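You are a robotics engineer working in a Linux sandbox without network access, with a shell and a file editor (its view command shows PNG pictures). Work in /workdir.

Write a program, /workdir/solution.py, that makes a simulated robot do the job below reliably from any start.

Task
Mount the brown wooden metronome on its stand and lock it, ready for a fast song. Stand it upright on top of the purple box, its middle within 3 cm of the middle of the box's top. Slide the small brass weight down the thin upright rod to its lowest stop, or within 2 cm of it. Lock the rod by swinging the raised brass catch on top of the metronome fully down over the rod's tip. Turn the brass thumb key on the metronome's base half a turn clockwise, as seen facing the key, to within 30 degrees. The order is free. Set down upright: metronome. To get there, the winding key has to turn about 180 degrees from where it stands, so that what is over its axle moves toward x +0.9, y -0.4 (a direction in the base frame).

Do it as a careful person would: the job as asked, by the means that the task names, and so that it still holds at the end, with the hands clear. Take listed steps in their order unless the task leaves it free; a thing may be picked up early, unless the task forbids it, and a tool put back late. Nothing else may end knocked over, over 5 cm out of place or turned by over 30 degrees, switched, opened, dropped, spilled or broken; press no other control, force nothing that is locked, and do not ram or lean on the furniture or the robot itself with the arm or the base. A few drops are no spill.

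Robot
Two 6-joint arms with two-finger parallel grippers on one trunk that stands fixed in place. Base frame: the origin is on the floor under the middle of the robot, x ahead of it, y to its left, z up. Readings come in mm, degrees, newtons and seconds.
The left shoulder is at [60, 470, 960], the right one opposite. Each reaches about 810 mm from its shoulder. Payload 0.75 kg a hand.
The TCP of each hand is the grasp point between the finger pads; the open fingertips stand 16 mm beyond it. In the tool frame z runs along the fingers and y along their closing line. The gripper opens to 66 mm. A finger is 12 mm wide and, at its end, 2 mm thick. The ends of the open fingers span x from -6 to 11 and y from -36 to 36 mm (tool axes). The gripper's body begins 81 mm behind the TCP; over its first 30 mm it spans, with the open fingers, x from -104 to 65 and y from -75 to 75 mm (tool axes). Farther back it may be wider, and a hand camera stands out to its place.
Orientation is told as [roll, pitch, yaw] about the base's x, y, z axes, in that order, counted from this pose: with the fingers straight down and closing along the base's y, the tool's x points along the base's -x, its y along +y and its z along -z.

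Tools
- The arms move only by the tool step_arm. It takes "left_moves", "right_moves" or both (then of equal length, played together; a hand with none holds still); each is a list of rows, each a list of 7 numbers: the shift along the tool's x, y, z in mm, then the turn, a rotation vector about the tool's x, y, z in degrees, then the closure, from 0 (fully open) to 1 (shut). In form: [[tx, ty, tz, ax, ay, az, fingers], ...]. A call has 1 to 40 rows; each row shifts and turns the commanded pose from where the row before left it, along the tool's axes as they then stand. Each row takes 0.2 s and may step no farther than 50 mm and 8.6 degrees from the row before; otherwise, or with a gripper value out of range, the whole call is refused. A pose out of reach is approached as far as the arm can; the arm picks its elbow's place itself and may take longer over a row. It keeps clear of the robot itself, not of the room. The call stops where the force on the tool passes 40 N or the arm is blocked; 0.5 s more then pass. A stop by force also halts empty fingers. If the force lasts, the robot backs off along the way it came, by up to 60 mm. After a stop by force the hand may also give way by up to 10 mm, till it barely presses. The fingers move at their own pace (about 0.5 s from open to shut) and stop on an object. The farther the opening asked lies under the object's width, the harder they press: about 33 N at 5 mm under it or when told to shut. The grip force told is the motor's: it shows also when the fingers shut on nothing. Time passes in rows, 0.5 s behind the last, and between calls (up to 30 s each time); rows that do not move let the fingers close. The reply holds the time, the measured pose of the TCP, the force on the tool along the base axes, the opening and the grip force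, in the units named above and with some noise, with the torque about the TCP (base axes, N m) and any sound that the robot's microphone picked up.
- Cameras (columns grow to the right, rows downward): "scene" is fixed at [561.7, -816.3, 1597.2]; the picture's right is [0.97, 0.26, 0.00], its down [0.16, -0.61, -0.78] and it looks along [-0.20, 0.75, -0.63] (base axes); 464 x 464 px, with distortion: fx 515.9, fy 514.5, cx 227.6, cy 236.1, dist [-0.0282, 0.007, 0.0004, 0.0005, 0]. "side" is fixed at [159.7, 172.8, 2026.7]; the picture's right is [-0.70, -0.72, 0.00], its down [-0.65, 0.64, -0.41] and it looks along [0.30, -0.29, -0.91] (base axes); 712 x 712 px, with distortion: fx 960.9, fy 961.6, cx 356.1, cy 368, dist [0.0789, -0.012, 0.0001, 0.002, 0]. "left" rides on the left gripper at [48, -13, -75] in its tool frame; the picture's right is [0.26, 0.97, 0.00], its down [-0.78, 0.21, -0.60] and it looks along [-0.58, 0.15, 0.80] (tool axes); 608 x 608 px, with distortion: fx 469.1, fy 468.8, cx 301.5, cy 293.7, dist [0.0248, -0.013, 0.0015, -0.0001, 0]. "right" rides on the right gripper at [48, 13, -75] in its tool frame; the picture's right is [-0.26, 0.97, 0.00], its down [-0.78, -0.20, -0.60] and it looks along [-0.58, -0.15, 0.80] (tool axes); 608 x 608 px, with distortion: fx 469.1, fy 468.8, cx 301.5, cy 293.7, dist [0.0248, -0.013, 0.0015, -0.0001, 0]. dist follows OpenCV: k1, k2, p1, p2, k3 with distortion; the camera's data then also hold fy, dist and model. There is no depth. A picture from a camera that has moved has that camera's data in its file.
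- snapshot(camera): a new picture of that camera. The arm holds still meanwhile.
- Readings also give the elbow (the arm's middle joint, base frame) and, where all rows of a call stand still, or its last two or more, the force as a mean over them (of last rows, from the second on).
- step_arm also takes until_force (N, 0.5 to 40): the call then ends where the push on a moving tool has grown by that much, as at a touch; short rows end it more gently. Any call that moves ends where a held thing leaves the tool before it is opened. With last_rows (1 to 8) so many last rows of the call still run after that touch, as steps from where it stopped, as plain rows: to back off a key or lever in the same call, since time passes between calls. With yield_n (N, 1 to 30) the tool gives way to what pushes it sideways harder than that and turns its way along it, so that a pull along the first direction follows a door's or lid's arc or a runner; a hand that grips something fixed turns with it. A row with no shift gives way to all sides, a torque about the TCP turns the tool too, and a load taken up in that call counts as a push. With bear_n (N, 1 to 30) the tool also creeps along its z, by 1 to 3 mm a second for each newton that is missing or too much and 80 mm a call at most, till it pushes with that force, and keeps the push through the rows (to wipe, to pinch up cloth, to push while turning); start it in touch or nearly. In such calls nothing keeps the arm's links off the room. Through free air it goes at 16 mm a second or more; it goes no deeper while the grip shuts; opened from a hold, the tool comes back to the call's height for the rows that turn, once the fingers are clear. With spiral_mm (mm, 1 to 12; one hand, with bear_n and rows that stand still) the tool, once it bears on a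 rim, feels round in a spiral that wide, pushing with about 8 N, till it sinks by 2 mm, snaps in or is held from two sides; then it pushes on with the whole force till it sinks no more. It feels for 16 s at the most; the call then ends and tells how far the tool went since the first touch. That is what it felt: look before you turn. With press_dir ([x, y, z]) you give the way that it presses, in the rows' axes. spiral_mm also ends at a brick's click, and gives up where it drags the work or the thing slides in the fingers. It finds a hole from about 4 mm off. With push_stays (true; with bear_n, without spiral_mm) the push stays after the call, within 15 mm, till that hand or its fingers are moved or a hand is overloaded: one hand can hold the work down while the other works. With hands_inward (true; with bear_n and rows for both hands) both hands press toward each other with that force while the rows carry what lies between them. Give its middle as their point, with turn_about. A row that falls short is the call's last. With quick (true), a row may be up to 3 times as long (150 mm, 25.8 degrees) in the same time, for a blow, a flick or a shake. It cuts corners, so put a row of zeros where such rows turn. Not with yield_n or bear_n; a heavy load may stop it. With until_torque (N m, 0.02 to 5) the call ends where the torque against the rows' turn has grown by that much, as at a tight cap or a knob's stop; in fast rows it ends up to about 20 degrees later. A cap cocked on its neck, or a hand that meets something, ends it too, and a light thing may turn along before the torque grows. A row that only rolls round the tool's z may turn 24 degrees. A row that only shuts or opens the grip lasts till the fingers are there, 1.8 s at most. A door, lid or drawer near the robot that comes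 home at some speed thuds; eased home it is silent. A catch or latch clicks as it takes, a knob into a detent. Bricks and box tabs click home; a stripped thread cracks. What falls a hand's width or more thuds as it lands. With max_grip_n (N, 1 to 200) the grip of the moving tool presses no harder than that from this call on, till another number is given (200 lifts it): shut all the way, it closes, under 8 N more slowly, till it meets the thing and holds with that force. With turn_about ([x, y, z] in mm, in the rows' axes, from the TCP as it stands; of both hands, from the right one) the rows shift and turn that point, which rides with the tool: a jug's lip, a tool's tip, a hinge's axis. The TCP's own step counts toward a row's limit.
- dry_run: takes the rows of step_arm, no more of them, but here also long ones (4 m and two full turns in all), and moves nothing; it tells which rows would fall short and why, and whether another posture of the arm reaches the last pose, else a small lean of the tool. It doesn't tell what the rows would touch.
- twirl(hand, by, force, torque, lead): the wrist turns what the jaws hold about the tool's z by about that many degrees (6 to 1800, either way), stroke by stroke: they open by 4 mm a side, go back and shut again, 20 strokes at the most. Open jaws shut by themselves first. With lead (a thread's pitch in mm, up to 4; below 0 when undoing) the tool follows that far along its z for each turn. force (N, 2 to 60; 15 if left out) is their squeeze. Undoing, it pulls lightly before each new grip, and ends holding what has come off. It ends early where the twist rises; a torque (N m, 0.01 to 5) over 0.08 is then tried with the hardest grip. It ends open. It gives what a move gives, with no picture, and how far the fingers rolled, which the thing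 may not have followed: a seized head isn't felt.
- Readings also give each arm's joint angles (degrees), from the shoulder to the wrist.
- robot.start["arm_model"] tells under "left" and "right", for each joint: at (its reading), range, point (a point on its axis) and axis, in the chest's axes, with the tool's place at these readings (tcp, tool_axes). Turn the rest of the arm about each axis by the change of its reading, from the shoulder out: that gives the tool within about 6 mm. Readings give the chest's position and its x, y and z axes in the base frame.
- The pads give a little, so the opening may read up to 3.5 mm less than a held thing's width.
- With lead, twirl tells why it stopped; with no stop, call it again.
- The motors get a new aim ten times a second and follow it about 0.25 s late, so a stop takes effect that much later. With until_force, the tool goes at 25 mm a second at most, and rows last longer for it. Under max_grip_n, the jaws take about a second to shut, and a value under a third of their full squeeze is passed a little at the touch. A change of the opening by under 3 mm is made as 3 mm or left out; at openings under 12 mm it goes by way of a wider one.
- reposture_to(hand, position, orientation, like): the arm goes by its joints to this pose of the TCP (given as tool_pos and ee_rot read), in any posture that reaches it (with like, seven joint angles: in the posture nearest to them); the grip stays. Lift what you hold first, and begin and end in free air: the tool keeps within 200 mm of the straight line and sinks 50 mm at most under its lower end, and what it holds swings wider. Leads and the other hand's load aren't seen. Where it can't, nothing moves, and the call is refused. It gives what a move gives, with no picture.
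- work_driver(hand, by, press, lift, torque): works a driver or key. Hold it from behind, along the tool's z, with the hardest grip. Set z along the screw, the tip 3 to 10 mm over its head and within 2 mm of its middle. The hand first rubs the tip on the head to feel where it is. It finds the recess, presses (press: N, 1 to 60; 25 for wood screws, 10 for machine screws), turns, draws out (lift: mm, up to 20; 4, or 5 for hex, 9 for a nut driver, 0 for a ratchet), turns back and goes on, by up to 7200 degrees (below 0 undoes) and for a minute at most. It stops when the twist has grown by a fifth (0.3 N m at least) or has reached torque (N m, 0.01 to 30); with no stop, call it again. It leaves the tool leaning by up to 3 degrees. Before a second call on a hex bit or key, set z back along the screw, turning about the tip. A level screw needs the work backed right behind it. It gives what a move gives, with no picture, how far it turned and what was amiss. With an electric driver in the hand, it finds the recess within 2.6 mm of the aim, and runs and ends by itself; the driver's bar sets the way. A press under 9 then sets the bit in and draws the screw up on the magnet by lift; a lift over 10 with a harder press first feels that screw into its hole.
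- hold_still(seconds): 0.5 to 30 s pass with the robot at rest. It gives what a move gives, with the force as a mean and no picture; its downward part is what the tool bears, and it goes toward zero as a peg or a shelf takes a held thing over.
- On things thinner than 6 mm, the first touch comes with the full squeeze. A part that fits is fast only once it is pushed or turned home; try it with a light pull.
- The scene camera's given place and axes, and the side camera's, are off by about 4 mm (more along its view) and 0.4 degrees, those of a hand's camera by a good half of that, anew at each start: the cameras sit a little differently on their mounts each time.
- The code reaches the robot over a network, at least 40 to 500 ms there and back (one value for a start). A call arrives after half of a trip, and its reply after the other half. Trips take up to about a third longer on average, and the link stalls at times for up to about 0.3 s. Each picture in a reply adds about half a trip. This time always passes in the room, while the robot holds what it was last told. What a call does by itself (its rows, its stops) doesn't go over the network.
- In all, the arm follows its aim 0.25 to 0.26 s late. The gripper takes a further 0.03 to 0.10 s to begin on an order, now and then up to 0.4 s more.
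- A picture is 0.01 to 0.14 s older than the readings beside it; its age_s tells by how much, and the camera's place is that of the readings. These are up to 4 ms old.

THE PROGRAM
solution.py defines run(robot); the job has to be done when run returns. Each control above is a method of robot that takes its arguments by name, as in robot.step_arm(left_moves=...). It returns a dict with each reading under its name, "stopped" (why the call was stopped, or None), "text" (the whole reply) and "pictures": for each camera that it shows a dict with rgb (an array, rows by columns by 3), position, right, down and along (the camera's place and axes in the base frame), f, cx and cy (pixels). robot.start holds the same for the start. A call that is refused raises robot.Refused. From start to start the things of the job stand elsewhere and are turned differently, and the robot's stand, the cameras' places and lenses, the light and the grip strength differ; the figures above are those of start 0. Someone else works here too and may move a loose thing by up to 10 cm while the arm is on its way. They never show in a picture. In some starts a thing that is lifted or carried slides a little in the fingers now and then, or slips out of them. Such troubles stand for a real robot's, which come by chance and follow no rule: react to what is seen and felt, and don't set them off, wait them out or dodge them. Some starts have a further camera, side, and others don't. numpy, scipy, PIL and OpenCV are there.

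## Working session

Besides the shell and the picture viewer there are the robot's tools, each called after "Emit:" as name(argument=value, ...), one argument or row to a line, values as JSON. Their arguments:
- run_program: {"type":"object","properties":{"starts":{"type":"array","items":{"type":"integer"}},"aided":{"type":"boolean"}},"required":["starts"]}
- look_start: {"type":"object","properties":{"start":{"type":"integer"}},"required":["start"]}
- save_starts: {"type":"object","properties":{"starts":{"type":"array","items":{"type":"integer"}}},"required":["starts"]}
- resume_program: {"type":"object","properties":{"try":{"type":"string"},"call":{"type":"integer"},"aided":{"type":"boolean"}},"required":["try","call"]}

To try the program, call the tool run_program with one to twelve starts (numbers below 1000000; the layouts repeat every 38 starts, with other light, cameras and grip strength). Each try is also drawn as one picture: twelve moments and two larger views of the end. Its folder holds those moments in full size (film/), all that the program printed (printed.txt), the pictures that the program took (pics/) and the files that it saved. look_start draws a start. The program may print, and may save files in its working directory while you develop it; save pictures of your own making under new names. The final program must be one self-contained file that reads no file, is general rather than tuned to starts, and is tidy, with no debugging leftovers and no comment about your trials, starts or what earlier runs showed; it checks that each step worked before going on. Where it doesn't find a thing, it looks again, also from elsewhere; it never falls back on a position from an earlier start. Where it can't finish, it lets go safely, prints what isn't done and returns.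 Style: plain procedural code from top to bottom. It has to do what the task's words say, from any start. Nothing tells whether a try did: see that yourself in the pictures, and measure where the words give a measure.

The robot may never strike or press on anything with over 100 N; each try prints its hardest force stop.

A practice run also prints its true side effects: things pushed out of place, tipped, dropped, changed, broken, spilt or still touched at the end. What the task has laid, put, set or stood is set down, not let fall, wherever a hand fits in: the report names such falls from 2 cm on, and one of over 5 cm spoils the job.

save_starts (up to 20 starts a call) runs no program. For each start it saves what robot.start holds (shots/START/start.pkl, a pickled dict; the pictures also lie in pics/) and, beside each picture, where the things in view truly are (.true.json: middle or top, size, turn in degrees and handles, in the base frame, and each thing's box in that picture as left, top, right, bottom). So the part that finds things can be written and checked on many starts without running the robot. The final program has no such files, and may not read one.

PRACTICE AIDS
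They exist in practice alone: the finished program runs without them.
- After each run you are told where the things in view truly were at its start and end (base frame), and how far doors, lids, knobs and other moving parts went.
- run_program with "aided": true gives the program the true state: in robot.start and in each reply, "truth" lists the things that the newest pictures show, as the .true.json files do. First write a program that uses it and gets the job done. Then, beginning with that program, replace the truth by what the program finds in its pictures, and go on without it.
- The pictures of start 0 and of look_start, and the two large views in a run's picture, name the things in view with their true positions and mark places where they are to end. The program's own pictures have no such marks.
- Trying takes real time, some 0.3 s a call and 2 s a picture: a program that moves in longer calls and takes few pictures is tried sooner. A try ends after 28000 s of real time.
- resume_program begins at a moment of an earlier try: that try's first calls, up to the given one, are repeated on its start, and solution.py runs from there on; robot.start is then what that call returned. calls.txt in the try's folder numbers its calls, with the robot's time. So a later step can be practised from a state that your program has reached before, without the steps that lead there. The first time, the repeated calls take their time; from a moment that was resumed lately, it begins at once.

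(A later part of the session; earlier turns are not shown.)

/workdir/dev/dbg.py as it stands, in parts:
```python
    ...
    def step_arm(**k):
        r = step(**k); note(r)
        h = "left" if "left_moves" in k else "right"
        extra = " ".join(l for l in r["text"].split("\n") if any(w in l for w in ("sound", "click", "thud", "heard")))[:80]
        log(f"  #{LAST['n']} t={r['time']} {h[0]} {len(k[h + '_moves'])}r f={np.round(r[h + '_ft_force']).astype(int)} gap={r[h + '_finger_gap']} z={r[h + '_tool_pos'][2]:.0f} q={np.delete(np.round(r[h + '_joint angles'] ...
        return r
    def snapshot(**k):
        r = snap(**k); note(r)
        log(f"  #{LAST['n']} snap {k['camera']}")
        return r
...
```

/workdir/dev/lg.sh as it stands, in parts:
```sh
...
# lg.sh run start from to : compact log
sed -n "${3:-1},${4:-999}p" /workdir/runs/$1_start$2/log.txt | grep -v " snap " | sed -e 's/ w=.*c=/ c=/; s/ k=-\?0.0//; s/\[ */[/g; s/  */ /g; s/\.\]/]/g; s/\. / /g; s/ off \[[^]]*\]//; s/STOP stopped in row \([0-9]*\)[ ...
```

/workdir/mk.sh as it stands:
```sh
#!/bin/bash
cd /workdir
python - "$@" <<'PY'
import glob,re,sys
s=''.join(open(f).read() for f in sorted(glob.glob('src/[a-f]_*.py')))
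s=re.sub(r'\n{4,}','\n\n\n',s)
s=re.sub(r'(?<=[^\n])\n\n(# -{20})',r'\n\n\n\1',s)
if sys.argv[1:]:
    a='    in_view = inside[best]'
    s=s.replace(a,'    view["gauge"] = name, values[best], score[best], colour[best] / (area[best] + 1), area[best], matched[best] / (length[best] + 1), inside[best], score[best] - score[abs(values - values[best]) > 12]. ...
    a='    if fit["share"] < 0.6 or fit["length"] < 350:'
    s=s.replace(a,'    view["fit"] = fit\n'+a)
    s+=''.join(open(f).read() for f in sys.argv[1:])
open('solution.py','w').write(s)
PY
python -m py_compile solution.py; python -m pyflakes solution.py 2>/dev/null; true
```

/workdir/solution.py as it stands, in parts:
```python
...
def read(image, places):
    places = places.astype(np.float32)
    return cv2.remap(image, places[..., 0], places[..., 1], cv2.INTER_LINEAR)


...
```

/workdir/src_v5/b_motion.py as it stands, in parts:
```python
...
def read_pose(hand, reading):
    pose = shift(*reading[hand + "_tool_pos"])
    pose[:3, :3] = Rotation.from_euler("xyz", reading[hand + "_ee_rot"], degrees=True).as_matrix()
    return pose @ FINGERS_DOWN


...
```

```bash
cd /workdir; grep -n -E "^  #(2[6-9]|3[0-9]|4[0-3]) |PLAN|held|set_down" runs/031_start230/log.txt | grep -v snap | sed -e 's/ w=.*p=[-0-9.]*//; s/\[ */[/g; s/  */ /g; s/\.\]/]/g; s/\. / /g; s/STOP stopped in row \([0-9]*\)[^:]*: the \([a-z]*\).*/STOP\1 \2/; s/ t=[0-9.]*//' | cut -c1-150; echo;  grep -n -E "^  #(3[6-9]|4[0-1]|5[6-9]|6[0-9]|7[0-1]) |PLAN|held|set_down" runs/031_start233/log.txt | grep -v snap | sed -e 's/ w=.*p=[-0-9.]*//; s/\[ */[/g; s/  */ /g; s/\.\]/]/g; s/\. / /g; s/STOP stopped in row \([0-9]*\)[^:]*: the \([a-z]*\).*/STOP\1 \2/; s/ t=[0-9.]*//' | cut -c1-150
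```

```text
6:PLAN EMU metronome [-82 37 0 -10]
7:PLAN catch:l40@0(1.0) | M [459 6 993] y-99 t0 B [625 -15] w=45.0 c=80.0 k=-0.0
15:PLAN catch:l20@0(0.9) | M [459 6 993] y-99 t0 B [625 -15]
32:PLAN carry:l0@0->box[628 -11]-114(0.4) weight:l10@0(0.7) key:l0@0(1.0) | M [459 6 993] y-99 t0 B [625 -15]
33:PLAN EMU box [-41 -80 0 7]
42: #27 l 6r f=[-2 3 -8] gap=65.6 z=1064 q=[68 26 90 79 -65 -60] | M [459 6 993] y-99 t0 B [625 -15] 
43: #28 l 2r f=[8 -17 -4] gap=65.6 z=1064 q=[68 26 90 80 -65 -60] | M [459 6 993] y-99 t0 B [625 -15] 
44: #29 l 2r f=[8 -19 -3] gap=65.6 z=1064 q=[68 26 90 80 -65 -60] | M [459 6 993] y-99 t0 B [625 -15] 
45: #30 l 5r f=[-10 18 0] gap=65.6 z=1062 q=[65 29 86 78 -62 -61] | M [459 6 993] y-99 t0 B [625 -15] 
46: #31 l 2r f=[-7 15 0] gap=47.5 z=1062 q=[65 29 85 78 -62 -61] | M [459 6 993] y-99 t0 B [625 -15] 
47: #32 l 6r f=[-1 0 -15] gap=47.5 z=1104 q=[65 26 82 81 -61 -68] | M [459 8 1035] y-99 t1 B [625 -15] 
48:held True slide 0 mark -110 zerr 1.6 room 43
49: #33 l 11r f=[-20 21 -5] gap=47.5 z=1152 q=[46 45 39 105 -25 -103] | M [632 -18 1080] y-114 t0 B [625 -15] 
50:held True slide 0 mark -110 zerr 1.0 room -123
53: #35 l 8r f=[-8 9 -2] gap=47.5 z=1131 q=[46 45 43 100 -25 -97] | M [632 -19 1058] y-114 t1 B [625 -15] STOP3 force
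54: #36 l 5r f=[-13 16 -2] gap=47.5 z=1130 q=[46 45 43 100 -25 -96] | M [631 -20 1058] y-114 t0 B [625 -15] STOP4 force
55: #37 l 4r f=[-18 21 -4] gap=47.2 z=1131 q=[46 44 45 95 -25 -92] | M [629 -20 1058] y-114 t0 B [625 -15] STOP4 force
56: #38 l 3r f=[15 -15 -1] gap=47.2 z=1131 q=[46 44 46 87 -25 -84] | M [629 -21 1058] y-114 t1 B [625 -15] 
57: #39 l 5r f=[19 -19 4] gap=47.2 z=1131 q=[46 44 48 83 -25 -80] | M [628 -21 1058] y-114 t1 B [625 -15] 
58: #40 l 2r f=[6 -6 3] gap=47.2 z=1132 q=[46 44 48 81 -25 -78] | M [628 -21 1059] y-114 t1 B [625 -15] 
59:set_down True dz 2.9
60: #41 l 2r f=[-10 10 -2] gap=65.9 z=1128 q=[46 44 48 82 -25 -78] | M [629 -22 1057] y-114 t0 B [625 -15] 
61: #42 l 19r f=[13 -16 -3] gap=65.9 z=1068 q=[54 22 98 51 -44 -38] | M [629 -22 1057] y-114 t0 B [625 -15] 
62: #43 l 2r f=[12 -15 -3] gap=65.9 z=1068 q=[54 22 98 51 -44 -38] | M [629 -22 1057] y-114 t0 B [625 -15] 
67:PLAN weight:l10@0(0.3) key:l0@0(1.0) | M [629 -22 1057] y-114 t0 B [625 -15]
86:PLAN key:l0@0(1.0) | M [629 -22 1057] y-114 t0 B [625 -15]
106:PLAN weight:l10@0(0.4) | M [630 -22 1057] y-115 t0 B [625 -15]

6:PLAN EMU metronome [-16 89 0 -1]
7:PLAN catch:l20@0(0.9) | M [382 -125 993] y-108 t0 B [609 -24]
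15:PLAN catch:r40@0(1.0) | M [382 -125 993] y-108 t0 B [609 -24]
33:PLAN carry:r10@0->box[608 -26]-63(0.7) weight:r20@0(0.8) key:r0@0(1.0) | M [382 -125 993] y-108 t0 B [609 -24]
34:PLAN EMU box [88 -17 0 -20]
48:PLAN carry:r0@0->box[609 -26]-78(0.6) weight:r10@0(0.9) key:r0@0(1.0) | M [382 -125 993] y-108 t0 B [609 -24]
57: #36 r 6r f=[-2 0 -8] gap=66.0 z=1071 q=[79 22 97 -88 93 122] | M [382 -125 993] y-108 t0 B [609 -24] 
58: #37 r 5r f=[3 14 -2] gap=66.0 z=1071 q=[75 22 97 -90 90 122] | M [382 -125 993] y-108 t0 B [609 -24] 
59: #38 r 2r f=[0 10 -1] gap=47.0 z=1071 q=[75 22 97 -90 90 122] | M [382 -124 993] y-108 t0 B [609 -24] 
60: #39 r 4r f=[-2 -6 0] gap=34.2 z=1101 q=[75 19 96 -91 90 120] | M [380 -124 993] y-106 t0 B [609 -24] STOP4 held
61:held True slide 29.6 mark -109 zerr 0.8 room 98
62: #40 r 3r f=[-2 -10 0] gap=34.2 z=1101 q=[75 19 96 -91 90 120] | M [380 -124 993] y-106 t0 B [609 -24] 
63: #41 r 5r f=[0 -3 4] gap=34.2 z=1100 q=[75 19 96 -91 90 120] | M [380 -124 993] y-106 t0 B [609 -24] 
65:set_down True dz 0.0
77:PLAN carry:r10@0->box[609 -27]-75(0.6) weight:r10@0(0.9) key:r0@0(1.0) | M [380 -124 993] y-106 t0 B [609 -24]
86: #56 r 5r f=[-2 0 -8] gap=66.0 z=1073 q=[79 17 97 -81 87 117] | M [380 -124 993] y-106 t0 B [609 -24] 
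87: #57 r 5r f=[3 14 -2] gap=66.0 z=1073 q=[75 17 97 -82 82 117] | M [380 -124 993] y-106 t0 B [609 -24] 
88: #58 r 2r f=[3 10 0] gap=47.5 z=1073 q=[75 17 97 -82 82 117] | M [380 -124 993] y-106 t0 B [609 -24] 
89: #59 r 4r f=[1 0 -14] gap=47.5 z=1096 q=[75 15 95 -82 83 113] | M [380 -125 1014] y-106 t0 B [609 -24] 
90:held True slide 0 mark -110 zerr -0.4 room 106
91: #60 r 4r f=[-8 -15 -8] gap=47.5 z=1115 q=[70 16 90 -84 74 107] | M [422 -106 1033] y-101 t0 B [609 -24] 
92:held True slide 0 mark -110 zerr 0.0 room 62
93: #61 r 12r f=[-19 -20 -11] gap=47.5 z=1170 q=[49 35 50 -66 34 70] | M [608 -25 1085] y-76 t1 B [609 -24] 
94:held True slide 0 mark -110 zerr -1.5 room -109
97: #63 r 8r f=[-17 -20 -10] gap=47.5 z=1146 q=[49 35 53 -69 34 74] | M [608 -27 1062] y-76 t1 B [609 -24] STOP5 force
98: #64 r 5r f=[-12 -16 -6] gap=47.5 z=1142 q=[49 35 54 -71 33 76] | M [609 -26 1058] y-76 t1 B [609 -24] STOP4 force
99: #65 r 4r f=[-12 -15 -7] gap=47.5 z=1141 q=[49 35 55 -73 33 78] | M [610 -25 1058] y-76 t0 B [609 -24] STOP4 force
100: #66 r 3r f=[16 22 -3] gap=47.5 z=1145 q=[49 35 55 -75 32 80] | M [610 -25 1061] y-77 t1 B [609 -24] 
101: #67 r 5r f=[9 15 1] gap=47.5 z=1141 q=[49 35 56 -78 32 83] | M [611 -24 1059] y-76 t1 B [609 -24] 
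102: #68 r 6r f=[15 18 7] gap=47.5 z=1140 q=[49 34 58 -81 31 86] | M [611 -24 1059] y-76 t1 B [609 -24] 
103: #69 r 2r f=[5 8 1] gap=47.5 z=1141 q=[49 34 58 -82 31 88] | M [611 -24 1059] y-76 t1 B [609 -24] 
104:set_down True dz -0.7
105: #70 r 2r f=[0 2 -2] gap=66.0 z=1141 q=[49 34 58 -83 31 88] | M [612 -23 1057] y-76 t0 B [609 -24] 
106: #71 r 18r f=[11 15 -1] gap=66.0 z=1101 q=[59 14 97 -103 42 118] | M [612 -23 1057] y-76 t0 B [609 -24] 
112:PLAN weight:r10@0(0.9) key:r0@0(1.0) | M [612 -23 1057] y-76 t0 B [609 -24]
131:PLAN key:r0@0(1.0) | M [612 -23 1057] y-76 t0 B [609 -24]
150:PLAN weight:r10@0(0.9) | M [614 -22 1057] y-76 t0 B [609 -24]
```

```bash
cd /workdir; ./mk.sh; awk 'length>120' solution.py; grep -n -E "pickle|open\(|truth|EMU|log\(|view\[\"(fit|gauge)\"\]" solution.py; wc -l solution.py; python - <<'EOF'
import ast,re
s=open('/workdir/solution.py').read(); t=ast.parse(s)
names=[n.name for n in t.body if isinstance(n,ast.FunctionDef)]+[x.id for n in t.body if isinstance(n,ast.Assign) for tt in n.targets for x in ast.walk(tt) if isinstance(x,ast.Name)]
print([n for n in names if len(re.findall(r'\b'+n+r'\b',s))<2], [n for n in set(names) if names.count(n)>1])
EOF
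cp solution.py final_v2.py.txt; md5sum solution.py
```

```text
408:    logs = np.log(smooth + 12)
781:    yellow = np.log((view["rgb"][..., 1] + 4) / (view["rgb"][..., 2] + 4))
1406 solution.py
['run'] []
e5f8d23086e663a45f7a92a9786998ea  solution.py
```

Emit:
run_program(
  starts=[240,241,242,243,244,245,246,247,248,249,250,251],
)

```text
start 240: the program ran to its end; ended at 243 s after 95 calls; force stops 0; side effects: none; picture: runs/032_start240/film.png
truly, at the start (base frame, mm): metronome middle [511.0, -174.0, 993.0], turned -108.0 degrees; pedal box middle [630.0, 183.0, 912.0], turned 5.0 degrees; metronome weight middle [484.0, -165.0, 1033.0], slid to 45.0 (shut 0.0, open 90.0); metronome catch middle [495.0, -169.0, 1119.0], turned to 80.0 degrees (shut 0.0, open 80.0); winding key middle [444.0, -178.0, 910.0], turned to -0.0 degrees (shut 0.0, open 360.0); metronome pendulum middle [485.0, -166.0, 1018.0], turned to 0.0 degrees (shut -28.0, open 28.0)
truly, at the end (base frame, mm): metronome middle [631.0, 176.0, 1057.0], turned -92.0 degrees; pedal box middle [630.0, 183.0, 912.0], turned 5.0 degrees; metronome weight middle [603.0, 177.0, 1053.0], slid to -0.0 (shut 0.0, open 90.0); metronome catch middle [604.0, 177.0, 1164.0], turned to -0.0 degrees (shut 0.0, open 80.0); winding key middle [568.0, 153.0, 975.0], turned to 179.6 degrees (shut 0.0, open 360.0)
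truly, parts that move: metronome weight slides from 0 (shut) to 90 (open) mm: 45 at the start, -0 to 45 on the way, -0 at the end; metronome catch turns from 0 (shut) to 80 (open) degrees: 80 at the start, -0 to 80 on the way, -0 at the end; winding key turns from 0 (shut) to 360 (open) degrees: -0 at the start, -0 to 179.6 on the way, 179.6 at the end; metronome pendulum turns from -28 (shut) to 28 (open) degrees: 0 at the start, -0.4 to 0.4 on the way, 0.4 at the end
Done.

start 241: the program ran to its end; ended at 250 s after 99 calls; force stops 0; side effects: none; picture: runs/032_start241/film.png
truly, at the start (base frame, mm): metronome middle [423.0, 4.0, 993.0], turned 25.0 degrees; pedal box middle [552.0, 290.0, 912.0], turned 22.0 degrees; metronome weight middle [435.0, -21.0, 1033.0], slid to 45.0 (shut 0.0, open 90.0); metronome catch middle [430.0, -11.0, 1119.0], turned to 80.0 degrees (shut 0.0, open 80.0); winding key middle [472.0, -42.0, 910.0], turned to -0.0 degrees (shut 0.0, open 360.0)
truly, at the end (base frame, mm): metronome middle [558.0, 283.0, 1057.0], turned -142.0 degrees; pedal box middle [552.0, 290.0, 912.0], turned 22.0 degrees; metronome weight middle [540.0, 305.0, 1053.0], slid to -0.0 (shut 0.0, open 90.0); metronome catch middle [541.0, 304.0, 1164.0], turned to -0.0 degrees (shut 0.0, open 80.0); winding key middle [500.0, 317.0, 975.0], turned to 173.5 degrees (shut 0.0, open 360.0); metronome pendulum middle [541.0, 304.0, 1083.0], turned to 0.4 degrees (shut -28.0, open 28.0)
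truly, parts that move: metronome weight slides from 0 (shut) to 90 (open) mm: 45 at the start, -0 to 45 on the way, -0 at the end; metronome catch turns from 0 (shut) to 80 (open) degrees: 80 at the start, -0 to 80 on the way, -0 at the end; winding key turns from 0 (shut) to 360 (open) degrees: -0 at the start, -1.5 to 173.5 on the way, 173.5 at the end; metronome pendulum turns from -28 (shut) to 28 (open) degrees: 0 at the start, -0.4 to 0.4 on the way, 0.4 at the end
Done.

start 242: the program ran to its end; ended at 218 s after 101 calls; force stops 0; side effects: none; picture: runs/032_start242/film.png
truly, at the start (base frame, mm): metronome middle [557.0, -126.0, 993.0], turned 42.0 degrees; pedal box middle [485.0, 183.0, 912.0], turned 140.0 degrees; metronome weight middle [576.0, -147.0, 1033.0], slid to 45.0 (shut 0.0, open 90.0); metronome catch middle [568.0, -138.0, 1119.0], turned to 80.0 degrees (shut 0.0, open 80.0); winding key middle [617.0, -155.0, 910.0], turned to -0.0 degrees (shut 0.0, open 360.0); metronome pendulum middle [575.0, -146.0, 1018.0], turned to 0.0 degrees (shut -28.0, open 28.0)
truly, at the end (base frame, mm): metronome middle [483.0, 170.0, 1057.0], turned -158.0 degrees; pedal box middle [485.0, 183.0, 912.0], turned 140.0 degrees; metronome weight middle [472.0, 196.0, 1053.0], slid to -0.0 (shut 0.0, open 90.0); metronome catch middle [473.0, 195.0, 1164.0], turned to -0.0 degrees (shut 0.0, open 80.0); winding key middle [436.0, 218.0, 975.0], turned to 179.8 degrees (shut 0.0, open 360.0); metronome pendulum middle [472.0, 195.0, 1083.0], turned to 0.4 degrees (shut -28.0, open 28.0)
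truly, parts that move: metronome weight slides from 0 (shut) to 90 (open) mm: 45 at the start, -0 to 45 on the way, -0 at the end; metronome catch turns from 0 (shut) to 80 (open) degrees: 80 at the start, -0 to 80 on the way, -0 at the end; winding key turns from 0 (shut) to 360 (open) degrees: -0 at the start, -0 to 179.8 on the way, 179.8 at the end; metronome pendulum turns from -28 (shut) to 28 (open) degrees: 0 at the start, -0.4 to 0.4 on the way, 0.4 at the end
Done.

start 243: the program ran to its end; ended at 173 s after 73 calls; force stops 0; side effects: none; picture: runs/032_start243/film.png
truly, at the start (base frame, mm): metronome middle [481.0, -130.0, 993.0], turned -94.0 degrees; pedal box middle [447.0, 119.0, 912.0], turned 126.0 degrees; metronome weight middle [453.0, -128.0, 1033.0], slid to 45.0 (shut 0.0, open 90.0); metronome catch middle [465.0, -129.0, 1119.0], turned to 80.0 degrees (shut 0.0, open 80.0); winding key middle [417.0, -151.0, 910.0], turned to -0.0 degrees (shut 0.0, open 360.0); metronome pendulum middle [454.0, -128.0, 1018.0], turned to 0.0 degrees (shut -28.0, open 28.0)
truly, at the end (base frame, mm): metronome middle [449.0, 120.0, 1057.0], turned -49.0 degrees; pedal box middle [447.0, 119.0, 912.0], turned 126.0 degrees; metronome weight middle [428.0, 101.0, 1053.0], slid to -0.0 (shut 0.0, open 90.0); metronome catch middle [429.0, 102.0, 1164.0], turned to -0.0 degrees (shut 0.0, open 80.0); winding key middle [418.0, 60.0, 975.0], turned to 179.2 degrees (shut 0.0, open 360.0)
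truly, parts that move: metronome weight slides from 0 (shut) to 90 (open) mm: 45 at the start, -0 to 45 on the way, -0 at the end; metronome catch turns from 0 (shut) to 80 (open) degrees: 80 at the start, -0 to 80 on the way, -0 at the end; winding key turns from 0 (shut) to 360 (open) degrees: -0 at the start, -0.2 to 179.2 on the way, 179.2 at the end; metronome pendulum turns from -28 (shut) to 28 (open) degrees: 0 at the start, -0.3 to 0.4 on the way, 0.4 at the end
Done.

start 244: the program ran to its end; ended at 194 s after 72 calls; force stops 0; side effects: metronome tipped; metronome was dropped, not set down; picture: runs/032_start244/film.png
truly, at the start (base frame, mm): metronome middle [495.0, -17.0, 993.0], turned -6.0 degrees; pedal box middle [584.0, 316.0, 912.0], turned 117.0 degrees; metronome weight middle [492.0, -45.0, 1033.0], slid to 45.0 (shut 0.0, open 90.0); metronome catch middle [493.0, -33.0, 1119.0], turned to 80.0 degrees (shut 0.0, open 80.0); winding key middle [513.0, -82.0, 910.0], turned to -0.0 degrees (shut 0.0, open 360.0)
truly, at the end (base frame, mm): metronome middle [301.0, 200.0, 922.0], turned -103.0 degrees; pedal box middle [584.0, 316.0, 912.0], turned 117.0 degrees; metronome catch middle [204.0, 208.0, 869.0], turned to 1.1 degrees (shut 0.0, open 80.0); winding key middle [387.0, 145.0, 893.0], turned to -10.6 degrees (shut 0.0, open 360.0)
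truly, parts that move: metronome weight slides from 0 (shut) to 90 (open) mm: 45 at the start, 28.2 to 45 on the way, 28.2 at the end; metronome catch turns from 0 (shut) to 80 (open) degrees: 80 at the start, -0 to 80 on the way, 1.1 at the end; winding key turns from 0 (shut) to 360 (open) degrees: -0 at the start, -10.6 to -0 on the way, -10.6 at the end; metronome pendulum turns from -28 (shut) to 28 (open) degrees: 0 at the start, -0.4 to 0.4 on the way, 0.4 at the end
The metronome slipped from the hand.
The carry step did not work; looking again.
Not found: metronome
Not done: carry, weight, key

start 245: the program ran to its end; ended at 240 s after 102 calls; force stops 0; side effects: none; picture: runs/032_start245/film.png
truly, at the start (base frame, mm): metronome middle [307.0, -113.0, 993.0], turned 14.0 degrees; pedal box middle [440.0, 76.0, 912.0], turned -103.0 degrees; metronome weight middle [314.0, -140.0, 1033.0], slid to 45.0 (shut 0.0, open 90.0); metronome catch middle [311.0, -129.0, 1119.0], turned to 80.0 degrees (shut 0.0, open 80.0); winding key middle [346.0, -168.0, 910.0], turned to -0.0 degrees (shut 0.0, open 360.0); metronome pendulum middle [313.0, -139.0, 1018.0], turned to -0.0 degrees (shut -28.0, open 28.0)
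truly, at the end (base frame, mm): metronome middle [438.0, 77.0, 1057.0], turned -15.0 degrees; pedal box middle [440.0, 76.0, 912.0], turned -103.0 degrees; metronome weight middle [431.0, 50.0, 1053.0], slid to -0.0 (shut 0.0, open 90.0); metronome catch middle [431.0, 51.0, 1164.0], turned to -0.0 degrees (shut 0.0, open 80.0); winding key middle [445.0, 10.0, 975.0], turned to 179.4 degrees (shut 0.0, open 360.0)
truly, parts that move: metronome weight slides from 0 (shut) to 90 (open) mm: 45 at the start, -0 to 45 on the way, -0 at the end; metronome catch turns from 0 (shut) to 80 (open) degrees: 80 at the start, -0 to 80 on the way, -0 at the end; winding key turns from 0 (shut) to 360 (open) degrees: -0 at the start, -0.1 to 179.4 on the way, 179.4 at the end; metronome pendulum turns from -28 (shut) to 28 (open) degrees: -0 at the start, -0.3 to 0.4 on the way, 0.4 at the end
Done.

start 246: the program ran to its end; ended at 198 s after 94 calls; force stops 0; side effects: none; picture: runs/032_start246/film.png
truly, at the start (base frame, mm): metronome middle [415.0, -115.0, 993.0], turned 145.0 degrees; pedal box middle [586.0, 73.0, 912.0], turned -48.0 degrees; metronome weight middle [431.0, -92.0, 1033.0], slid to 45.0 (shut 0.0, open 90.0); metronome catch middle [424.0, -102.0, 1119.0], turned to 80.0 degrees (shut 0.0, open 80.0); winding key middle [430.0, -50.0, 910.0], turned to -0.0 degrees (shut 0.0, open 360.0); metronome pendulum middle [431.0, -93.0, 1018.0], turned to 0.0 degrees (shut -28.0, open 28.0)
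truly, at the end (base frame, mm): metronome middle [591.0, 69.0, 1057.0], turned -139.0 degrees; pedal box middle [586.0, 73.0, 912.0], turned -48.0 degrees; metronome weight middle [573.0, 90.0, 1053.0], slid to -0.0 (shut 0.0, open 90.0); metronome catch middle [574.0, 90.0, 1164.0], turned to -0.0 degrees (shut 0.0, open 80.0); winding key middle [532.0, 100.0, 975.0], turned to 177.6 degrees (shut 0.0, open 360.0)
truly, parts that move: metronome weight slides from 0 (shut) to 90 (open) mm: 45 at the start, -0 to 45 on the way, -0 at the end; metronome catch turns from 0 (shut) to 80 (open) degrees: 80 at the start, -0 to 80 on the way, -0 at the end; winding key turns from 0 (shut) to 360 (open) degrees: -0 at the start, -0 to 177.6 on the way, 177.6 at the end; metronome pendulum turns from -28 (shut) to 28 (open) degrees: 0 at the start, -0.2 to 0.4 on the way, 0.4 at the end
Done.

start 247: the program ran to its end; ended at 396 s after 146 calls; force stops 0; side effects: none; picture: runs/032_start247/film.png
truly, at the start (base frame, mm): metronome middle [402.0, -68.0, 993.0], turned 57.0 degrees; pedal box middle [703.0, 112.0, 912.0], turned -66.0 degrees; metronome weight middle [425.0, -83.0, 1033.0], slid to 45.0 (shut 0.0, open 90.0); metronome catch middle [416.0, -77.0, 1119.0], turned to 80.0 degrees (shut 0.0, open 80.0); winding key middle [468.0, -82.0, 910.0], turned to -0.0 degrees (shut 0.0, open 360.0); metronome pendulum middle [425.0, -83.0, 1018.0], turned to -0.0 degrees (shut -28.0, open 28.0)
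truly, at the end (base frame, mm): metronome middle [703.0, 112.0, 1057.0], turned -104.0 degrees; pedal box middle [703.0, 112.0, 912.0], turned -66.0 degrees; metronome weight middle [675.0, 119.0, 1053.0], slid to -0.0 (shut 0.0, open 90.0); metronome catch middle [677.0, 119.0, 1164.0], turned to -0.0 degrees (shut 0.0, open 80.0); winding key middle [636.0, 104.0, 975.0], turned to 172.3 degrees (shut 0.0, open 360.0)
truly, parts that move: metronome weight slides from 0 (shut) to 90 (open) mm: 45 at the start, -0 to 45 on the way, -0 at the end; metronome catch turns from 0 (shut) to 80 (open) degrees: 80 at the start, -0 to 80 on the way, -0 at the end; winding key turns from 0 (shut) to 360 (open) degrees: -0 at the start, -1.8 to 172.3 on the way, 172.3 at the end; metronome pendulum turns from -28 (shut) to 28 (open) degrees: -0 at the start, -0.4 to 0.4 on the way, 0.4 at the end
The metronome slipped from the hand.
The carry step did not work; looking again.
Done.

start 248: the program ran to its end; ended at 201 s after 79 calls; force stops 0; side effects: none; picture: runs/032_start248/film.png
truly, at the start (base frame, mm): metronome middle [474.0, 13.0, 993.0], turned 156.0 degrees; pedal box middle [614.0, 194.0, 912.0], turned -91.0 degrees; metronome weight middle [486.0, 38.0, 1033.0], slid to 45.0 (shut 0.0, open 90.0); metronome catch middle [481.0, 28.0, 1119.0], turned to 80.0 degrees (shut 0.0, open 80.0); winding key middle [477.0, 80.0, 910.0], turned to -0.0 degrees (shut 0.0, open 360.0)
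truly, at the end (base frame, mm): metronome middle [621.0, 189.0, 1057.0], turned -161.0 degrees; pedal box middle [614.0, 194.0, 912.0], turned -91.0 degrees; metronome weight middle [611.0, 216.0, 1053.0], slid to -0.0 (shut 0.0, open 90.0); metronome catch middle [612.0, 215.0, 1164.0], turned to -0.0 degrees (shut 0.0, open 80.0); winding key middle [577.0, 240.0, 975.0], turned to 178.7 degrees (shut 0.0, open 360.0)
truly, parts that move: metronome weight slides from 0 (shut) to 90 (open) mm: 45 at the start, -0 to 45 on the way, -0 at the end; metronome catch turns from 0 (shut) to 80 (open) degrees: 80 at the start, -0 to 80 on the way, -0 at the end; winding key turns from 0 (shut) to 360 (open) degrees: -0 at the start, -0.3 to 178.7 on the way, 178.7 at the end; metronome pendulum turns from -28 (shut) to 28 (open) degrees: 0 at the start, 0 to 0.4 on the way, 0.4 at the end
Done.

start 249: the program ran to its end; ended at 202 s after 99 calls; force stops 0; side effects: none; picture: runs/032_start249/film.png
truly, at the start (base frame, mm): metronome middle [381.0, -130.0, 993.0], turned -123.0 degrees; pedal box middle [556.0, 92.0, 912.0], turned 114.0 degrees; metronome weight middle [358.0, -115.0, 1033.0], slid to 45.0 (shut 0.0, open 90.0); metronome catch middle [367.0, -121.0, 1119.0], turned to 80.0 degrees (shut 0.0, open 80.0); winding key middle [315.0, -117.0, 910.0], turned to -0.0 degrees (shut 0.0, open 360.0); metronome pendulum middle [358.0, -115.0, 1018.0], turned to 0.0 degrees (shut -28.0, open 28.0)
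truly, at the end (base frame, mm): metronome middle [557.0, 86.0, 1057.0], turned -124.0 degrees; pedal box middle [556.0, 92.0, 912.0], turned 114.0 degrees; metronome weight middle [534.0, 102.0, 1053.0], slid to -0.0 (shut 0.0, open 90.0); metronome catch middle [535.0, 102.0, 1164.0], turned to -0.0 degrees (shut 0.0, open 80.0); winding key middle [491.0, 101.0, 975.0], turned to 179.3 degrees (shut 0.0, open 360.0)
truly, parts that move: metronome weight slides from 0 (shut) to 90 (open) mm: 45 at the start, -0 to 45 on the way, -0 at the end; metronome catch turns from 0 (shut) to 80 (open) degrees: 80 at the start, -0 to 80 on the way, -0 at the end; winding key turns from 0 (shut) to 360 (open) degrees: -0 at the start, -0.2 to 179.3 on the way, 179.3 at the end; metronome pendulum turns from -28 (shut) to 28 (open) degrees: 0 at the start, -0.4 to 0.4 on the way, 0.4 at the end
Done.

start 250: the program ran to its end; ended at 231 s after 95 calls; force stops 0; side effects: none; picture: runs/032_start250/film.png
truly, at the start (base frame, mm): metronome middle [340.0, -68.0, 993.0], turned 92.0 degrees; pedal box middle [619.0, 123.0, 912.0], turned -157.0 degrees; metronome weight middle [368.0, -67.0, 1033.0], slid to 45.0 (shut 0.0, open 90.0); metronome catch middle [356.0, -67.0, 1119.0], turned to 80.0 degrees (shut 0.0, open 80.0); winding key middle [402.0, -41.0, 910.0], turned to -0.0 degrees (shut 0.0, open 360.0); metronome pendulum middle [367.0, -67.0, 1018.0], turned to 0.0 degrees (shut -28.0, open 28.0)
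truly, at the end (base frame, mm): metronome middle [618.0, 118.0, 1057.0], turned -133.0 degrees; pedal box middle [619.0, 123.0, 912.0], turned -157.0 degrees; metronome weight middle [598.0, 137.0, 1053.0], slid to -0.0 (shut 0.0, open 90.0); metronome catch middle [599.0, 136.0, 1164.0], turned to -0.0 degrees (shut 0.0, open 80.0); winding key middle [556.0, 142.0, 975.0], turned to 179.2 degrees (shut 0.0, open 360.0)
truly, parts that move: metronome weight slides from 0 (shut) to 90 (open) mm: 45 at the start, -0 to 45 on the way, -0 at the end; metronome catch turns from 0 (shut) to 80 (open) degrees: 80 at the start, -0 to 80 on the way, -0 at the end; winding key turns from 0 (shut) to 360 (open) degrees: -0 at the start, -0.1 to 179.3 on the way, 179.2 at the end; metronome pendulum turns from -28 (shut) to 28 (open) degrees: 0 at the start, -0.3 to 0.4 on the way, 0.4 at the end
Done.

start 251: the program ran to its end; ended at 218 s after 100 calls; force stops 0; side effects: none; picture: runs/032_start251/film.png
truly, at the start (base frame, mm): metronome middle [336.0, -21.0, 993.0], turned 81.0 degrees; pedal box middle [556.0, 63.0, 912.0], turned -7.0 degrees; metronome weight middle [364.0, -25.0, 1033.0], slid to 45.0 (shut 0.0, open 90.0); metronome catch middle [352.0, -23.0, 1119.0], turned to 80.0 degrees (shut 0.0, open 80.0); winding key middle [401.0, -6.0, 910.0], turned to -0.0 degrees (shut 0.0, open 360.0)
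truly, at the end (base frame, mm): metronome middle [556.0, 62.0, 1057.0], turned -143.0 degrees; pedal box middle [556.0, 63.0, 912.0], turned -7.0 degrees; metronome weight middle [539.0, 84.0, 1053.0], slid to -0.0 (shut 0.0, open 90.0); metronome catch middle [539.0, 83.0, 1164.0], turned to -0.0 degrees (shut 0.0, open 80.0); winding key middle [498.0, 97.0, 975.0], turned to 179.1 degrees (shut 0.0, open 360.0)
truly, parts that move: metronome weight slides from 0 (shut) to 90 (open) mm: 45 at the start, -0 to 45 on the way, -0 at the end; metronome catch turns from 0 (shut) to 80 (open) degrees: 80 at the start, -0 to 80 on the way, -0 at the end; winding key turns from 0 (shut) to 360 (open) degrees: -0 at the start, -0.3 to 179.1 on the way, 179.1 at the end; metronome pendulum turns from -28 (shut) to 28 (open) degrees: 0 at the start, -0.3 to 0.4 on the way, 0.4 at the end
Done.
```

View /workdir/runs/032_start244/film.png

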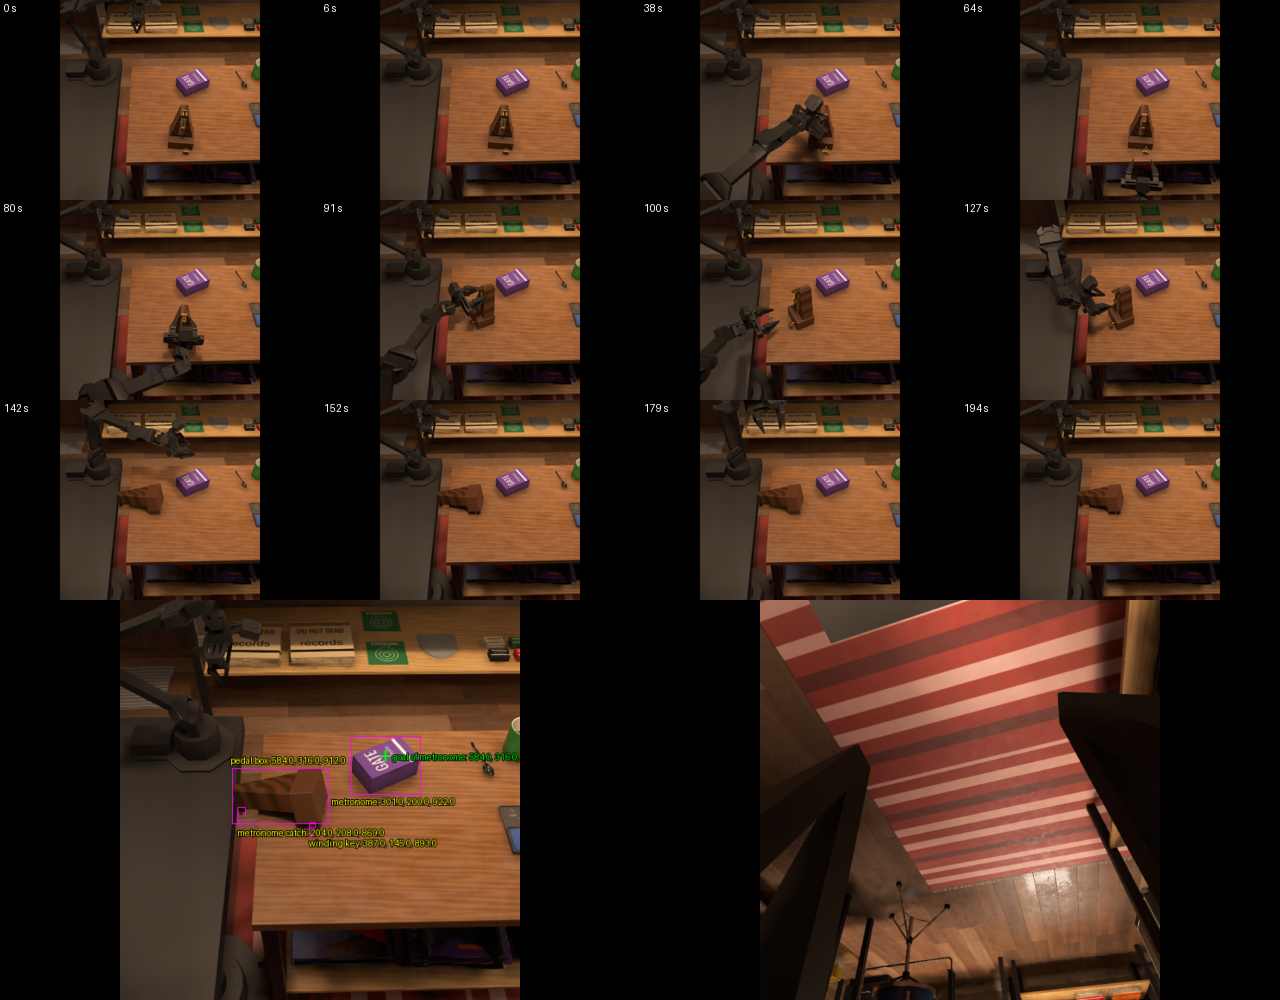

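```bash
cd /workdir; sed -n 22,60p runs/032_start244/calls.txt | cut -c1-170; ls runs/032_start244 runs/032_start244/film
```

```text
22 68.6 s snapshot
23 73.7 s snapshot
24 74.0 s snapshot
25 76.7 s step_arm
26 78.4 s step_arm
27 79.7 s step_arm
28 81.2 s step_arm
29 84.9 s step_arm
30 85.1 s snapshot
31 85.4 s snapshot
32 88.2 s step_arm
33 89.9 s step_arm
34 91.0 s step_arm
35 92.3 s step_arm
36 96.8 s step_arm
37 97.8 s step_arm
38 98.1 s snapshot
39 100.2 s snapshot
40 100.5 s snapshot
41 114.4 s step_arm
42 119.5 s step_arm
43 119.8 s snapshot
44 123.7 s step_arm
45 123.9 s snapshot
46 126.9 s snapshot
47 127.2 s snapshot
48 129.7 s step_arm
49 131.4 s step_arm
50 132.8 s step_arm
51 134.3 s step_arm
52 136.0 s step_arm
53 139.2 s step_arm
54 141.6 s step_arm
55 145.7 s step_arm
56 146.8 s step_arm
57 147.7 s reposture_to
58 151.6 s step_arm
59 151.8 s snapshot
60 152.1 s snapshot
runs/032_start244:
calls.txt
film
film.png
pics
printed.txt
solution.py

runs/032_start244/film:
00_0s.png
01_6s.png
02_38s.png
03_64s.png
04_80s.png
05_91s.png
06_100s.png
07_127s.png
08_142s.png
09_152s.png
10_179s.png
11_194s.png
```

```bash
cd /workdir; ./mk.sh dev/dbg.py; echo built
```

```text
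built
```

Emit:
run_program(
  starts=[244,247],
  aided=true,
)

```text
start 244: the program ran to its end; ended at 239 s after 96 calls; force stops 0; side effects: none; picture: runs/033_start244/film.png
truly, at the start (base frame, mm): metronome middle [495.0, -17.0, 993.0], turned -6.0 degrees; pedal box middle [584.0, 316.0, 912.0], turned 117.0 degrees; metronome weight middle [492.0, -45.0, 1033.0], slid to 45.0 (shut 0.0, open 90.0); metronome catch middle [493.0, -33.0, 1119.0], turned to 80.0 degrees (shut 0.0, open 80.0); winding key middle [513.0, -82.0, 910.0], turned to -0.0 degrees (shut 0.0, open 360.0)
truly, at the end (base frame, mm): metronome middle [587.0, 315.0, 1057.0], turned -81.0 degrees; pedal box middle [584.0, 316.0, 912.0], turned 117.0 degrees; metronome weight middle [560.0, 310.0, 1053.0], slid to -0.0 (shut 0.0, open 90.0); metronome catch middle [561.0, 311.0, 1164.0], turned to -0.0 degrees (shut 0.0, open 80.0); winding key middle [529.0, 281.0, 975.0], turned to 179.3 degrees (shut 0.0, open 360.0); metronome pendulum middle [561.0, 310.0, 1083.0], turned to 0.4 degrees (shut -28.0, open 28.0)
truly, parts that move: metronome weight slides from 0 (shut) to 90 (open) mm: 45 at the start, -0 to 45 on the way, -0 at the end; metronome catch turns from 0 (shut) to 80 (open) degrees: 80 at the start, -0 to 80 on the way, -0 at the end; winding key turns from 0 (shut) to 360 (open) degrees: -0 at the start, -0.1 to 179.3 on the way, 179.3 at the end; metronome pendulum turns from -28 (shut) to 28 (open) degrees: 0 at the start, -0.4 to 0.4 on the way, 0.4 at the end
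Done.

start 247: the program ran to its end; ended at 327 s after 122 calls; force stops 0; side effects: none; picture: runs/033_start247/film.png
truly, at the start (base frame, mm): metronome middle [402.0, -68.0, 993.0], turned 57.0 degrees; pedal box middle [703.0, 112.0, 912.0], turned -66.0 degrees; metronome weight middle [425.0, -83.0, 1033.0], slid to 45.0 (shut 0.0, open 90.0); metronome catch middle [416.0, -77.0, 1119.0], turned to 80.0 degrees (shut 0.0, open 80.0); winding key middle [468.0, -82.0, 910.0], turned to -0.0 degrees (shut 0.0, open 360.0); metronome pendulum middle [425.0, -83.0, 1018.0], turned to -0.0 degrees (shut -28.0, open 28.0)
truly, at the end (base frame, mm): metronome middle [703.0, 114.0, 1057.0], turned -106.0 degrees; pedal box middle [703.0, 112.0, 912.0], turned -66.0 degrees; metronome weight middle [676.0, 121.0, 1053.0], slid to -0.0 (shut 0.0, open 90.0); metronome catch middle [677.0, 121.0, 1164.0], turned to -0.0 degrees (shut 0.0, open 80.0); winding key middle [636.0, 107.0, 975.0], turned to 176.9 degrees (shut 0.0, open 360.0)
truly, parts that move: metronome weight slides from 0 (shut) to 90 (open) mm: 45 at the start, -0 to 45 on the way, -0 at the end; metronome catch turns from 0 (shut) to 80 (open) degrees: 80 at the start, -0 to 80 on the way, -0 at the end; winding key turns from 0 (shut) to 360 (open) degrees: -0 at the start, -0.2 to 176.9 on the way, 176.9 at the end; metronome pendulum turns from -28 (shut) to 28 (open) degrees: -0 at the start, -0.4 to 0.4 on the way, 0.4 at the end
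Done.
```

```bash
cd /workdir; cat > solution.py <<'EOF'
def run(robot):
    s = robot.start
    print(s["stopped"], s["left_finger_gap"], s["left_tool_pos"], s["left_ee_rot"], s["left_joint angles"], s["left_ft_force"])
    print([l for l in s["text"].split("\n") if "sound" in l or "thud" in l])
    for t in robot.snapshot(camera="side").get("truth") or []:
        if t["name"] == "metronome": print(t["centre"], t["yaw"], t["tilt"], t["foot_top_z"])
EOF
```

```text
(no output)
```

Emit:
resume_program(
  try="032_start244",
  call=52,
  aided=true,
)

```text
start 244: the program ran to its end; ended at 136 s after 1 calls; force stops 0; side effects: metronome is still touched; picture: runs/034_start244/film.png
truly, at the start (base frame, mm): metronome middle [495.0, -17.0, 993.0], turned -6.0 degrees; pedal box middle [584.0, 316.0, 912.0], turned 117.0 degrees; metronome weight middle [492.0, -45.0, 1033.0], slid to 45.0 (shut 0.0, open 90.0); metronome catch middle [493.0, -33.0, 1119.0], turned to 80.0 degrees (shut 0.0, open 80.0); winding key middle [513.0, -82.0, 910.0], turned to -0.0 degrees (shut 0.0, open 360.0)
truly, at the end (base frame, mm): metronome middle [450.0, 160.0, 1035.0], turned -70.0 degrees; pedal box middle [584.0, 316.0, 912.0], turned 117.0 degrees; metronome catch middle [427.0, 151.0, 1142.0], turned to -0.0 degrees (shut 0.0, open 80.0); winding key middle [398.0, 114.0, 954.0], turned to -0.0 degrees (shut 0.0, open 360.0); metronome pendulum middle [425.0, 151.0, 1061.0], turned to -0.1 degrees (shut -28.0, open 28.0)
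truly, parts that move: metronome weight slides from 0 (shut) to 90 (open) mm: 45 at the start, 42.4 to 45 on the way, 42.4 at the end; metronome catch turns from 0 (shut) to 80 (open) degrees: 80 at the start, -0 to 80 on the way, -0 at the end; winding key turns from 0 (shut) to 360 (open) degrees: -0 at the start, -0 to -0 on the way, -0 at the end; metronome pendulum turns from -28 (shut) to 28 (open) degrees: 0 at the start, -0.4 to 0.1 on the way, -0.1 at the end
None 47.6 [444.5, 158.1, 1117.0] [4.8, -60.5, 13.0] [59.1, 13.7, 0.0, 80.6, -60.8, 77.2, 84.9] [11.0, -21.8, -0.4]
[]
[450.0, 160.0, 1035.0] -70.0 1 [921.0, 1149.0]
```

Emit:
resume_program(
  try="032_start244",
  call=53,
  aided=true,
)

```text
start 244: the program ran to its end; ended at 140 s after 1 calls; force stops 0; side effects: metronome tipped; metronome was dropped, not set down; picture: runs/035_start244/film.png
truly, at the start (base frame, mm): metronome middle [495.0, -17.0, 993.0], turned -6.0 degrees; pedal box middle [584.0, 316.0, 912.0], turned 117.0 degrees; metronome weight middle [492.0, -45.0, 1033.0], slid to 45.0 (shut 0.0, open 90.0); metronome catch middle [493.0, -33.0, 1119.0], turned to 80.0 degrees (shut 0.0, open 80.0); winding key middle [513.0, -82.0, 910.0], turned to -0.0 degrees (shut 0.0, open 360.0)
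truly, at the end (base frame, mm): metronome middle [301.0, 200.0, 922.0], turned -103.0 degrees; pedal box middle [584.0, 316.0, 912.0], turned 117.0 degrees; metronome weight middle [284.0, 195.0, 890.0], slid to 28.2 (shut 0.0, open 90.0); metronome catch middle [204.0, 208.0, 869.0], turned to 1.1 degrees (shut 0.0, open 80.0); winding key middle [387.0, 145.0, 893.0], turned to -10.6 degrees (shut 0.0, open 360.0); metronome pendulum middle [282.0, 195.0, 890.0], turned to 0.4 degrees (shut -28.0, open 28.0); teaspoon middle [860.0, 360.0, 887.0], turned -80.0 degrees
truly, parts that move: metronome weight slides from 0 (shut) to 90 (open) mm: 45 at the start, 28.2 to 45 on the way, 28.2 at the end; metronome catch turns from 0 (shut) to 80 (open) degrees: 80 at the start, -0 to 80 on the way, 1.1 at the end; winding key turns from 0 (shut) to 360 (open) degrees: -0 at the start, -10.6 to -0 on the way, -10.6 at the end; metronome pendulum turns from -28 (shut) to 28 (open) degrees: -0.1 at the start, -0.1 to 0.4 on the way, 0.4 at the end
stopped in row 9 (left hand): the held thing left the tool; the commanded pose is now the measured one 0.0 [538.6, 275.8, 1178.4] [4.6, -61.6, 4.9] [36.4, 4.0, 0.0, 82.6, -51.5, 54.9, 60.0] [-2.6, 2.0, -3.8]
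[]
[301.0, 200.0, 922.0] -103.0 105 [836.0, 1008.0]
```

```bash
cd /workdir; ./mk.sh; md5sum solution.py
```

```text
e5f8d23086e663a45f7a92a9786998ea  solution.py
```

```bash
cd /workdir; cat > dev/drop.py <<'EOF'

_run2 = run
def run(robot):
    up = inv(read_pose("left", robot.start))[:3, :3] @ (0, 0, 17.0)
    robot.step_arm(left_moves=[[*map(float, up), 0, 0, 0, 1]] * 2 + [[0, 0, 0, 0, 0, 0, 1]] * 2)
    print([t["foot_top_z"] for t in robot.snapshot(camera="side").get("truth") or [] if t["name"] == "metronome"])
    robot.step_arm(left_moves=[[0, 0, 0, 0, 0, 0, 0]] * 6)
    robot.step_arm(left_moves=[[0, 0, -20, 0, 0, 0, 0]] * 6)
    pics = {}
    for c in ("scene", "side", "left", "right"):
        r = robot.snapshot(camera=c); pics.update(r["pictures"])
    robot.start = dict(r, pictures=pics)
    _run2(robot)
EOF
./mk.sh dev/dbg.py dev/drop.py
```

```text
(no output)
```

Emit:
resume_program(
  try="032_start244",
  call=52,
  aided=true,
)

```text
start 244: the program crashed; ended at 143 s after 8 calls; force stops 0; side effects: metronome was dropped, not set down; picture: runs/036_start244/film.png
truly, at the start (base frame, mm): metronome middle [495.0, -17.0, 993.0], turned -6.0 degrees; pedal box middle [584.0, 316.0, 912.0], turned 117.0 degrees; metronome weight middle [492.0, -45.0, 1033.0], slid to 45.0 (shut 0.0, open 90.0); metronome catch middle [493.0, -33.0, 1119.0], turned to 80.0 degrees (shut 0.0, open 80.0); winding key middle [513.0, -82.0, 910.0], turned to -0.0 degrees (shut 0.0, open 360.0)
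truly, at the end (base frame, mm): metronome middle [451.0, 170.0, 993.0], turned -65.0 degrees; pedal box middle [584.0, 316.0, 912.0], turned 117.0 degrees; metronome weight middle [425.0, 158.0, 996.0], slid to 7.7 (shut 0.0, open 90.0); metronome catch middle [426.0, 159.0, 1100.0], turned to -0.0 degrees (shut 0.0, open 80.0); winding key middle [404.0, 121.0, 910.0], turned to -0.0 degrees (shut 0.0, open 360.0); metronome pendulum middle [426.0, 159.0, 1018.0], turned to 0.3 degrees (shut -28.0, open 28.0)
truly, parts that move: metronome weight slides from 0 (shut) to 90 (open) mm: 45 at the start, 7.7 to 45 on the way, 7.7 at the end; metronome catch turns from 0 (shut) to 80 (open) degrees: 80 at the start, -0 to 80 on the way, -0 at the end; winding key turns from 0 (shut) to 360 (open) degrees: -0 at the start, -0 to -0 on the way, -0 at the end; metronome pendulum turns from -28 (shut) to 28 (open) degrees: -0.1 at the start, -0.1 to 0.3 on the way, 0.3 at the end
[[949.0, 1178.0]]
Traceback (most recent call last):
  File "solution.py", line 1532, in run
    _run2(robot)
    ~~~~~^^^^^^^
  File "solution.py", line 1516, in run
    _run(robot)
    ~~~~^^^^^^^
  File "solution.py", line 1392, in run
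    job = new_job(robot)
  File "solution.py", line 1016, in new_job
    picture, pose = robot.start["pictures"][hand], read_pose(hand, robot.start)
                                                   ~~~~~~~~~^^^^^^^^^^^^^^^^^^^
  File "solution.py", line 206, in read_pose
    pose = shift(*reading[hand + "_tool_pos"])
                  ~~~~~~~^^^^^^^^^^^^^^^^^^^^
KeyError: 'left_tool_pos'
```

```bash
cd /workdir; ./mk.sh; md5sum solution.py
```

```text
e5f8d23086e663a45f7a92a9786998ea  solution.py
```

```bash
cd /workdir; sed -i 's/^    robot.step_arm(left_moves=\[\[0, 0, -20, 0, 0, 0, 0\]\] \* 6)/    last = robot.step_arm(left_moves=[[0, 0, -20, 0, 0, 0, 0]] * 6 + [[0] * 7] * 3)/; s/dict(r, pictures=pics)/dict(last, pictures=pics)/' dev/drop.py; ./mk.sh dev/dbg.py dev/drop.py; tail -12 solution.py
```

```text
_run2 = run
def run(robot):
    up = inv(read_pose("left", robot.start))[:3, :3] @ (0, 0, 17.0)
    robot.step_arm(left_moves=[[*map(float, up), 0, 0, 0, 1]] * 2 + [[0, 0, 0, 0, 0, 0, 1]] * 2)
    print([t["foot_top_z"] for t in robot.snapshot(camera="side").get("truth") or [] if t["name"] == "metronome"])
    robot.step_arm(left_moves=[[0, 0, 0, 0, 0, 0, 0]] * 6)
    last = robot.step_arm(left_moves=[[0, 0, -20, 0, 0, 0, 0]] * 6 + [[0] * 7] * 3)
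    pics = {}
    for c in ("scene", "side", "left", "right"):
        r = robot.snapshot(camera=c); pics.update(r["pictures"])
    robot.start = dict(last, pictures=pics)
    _run2(robot)
```

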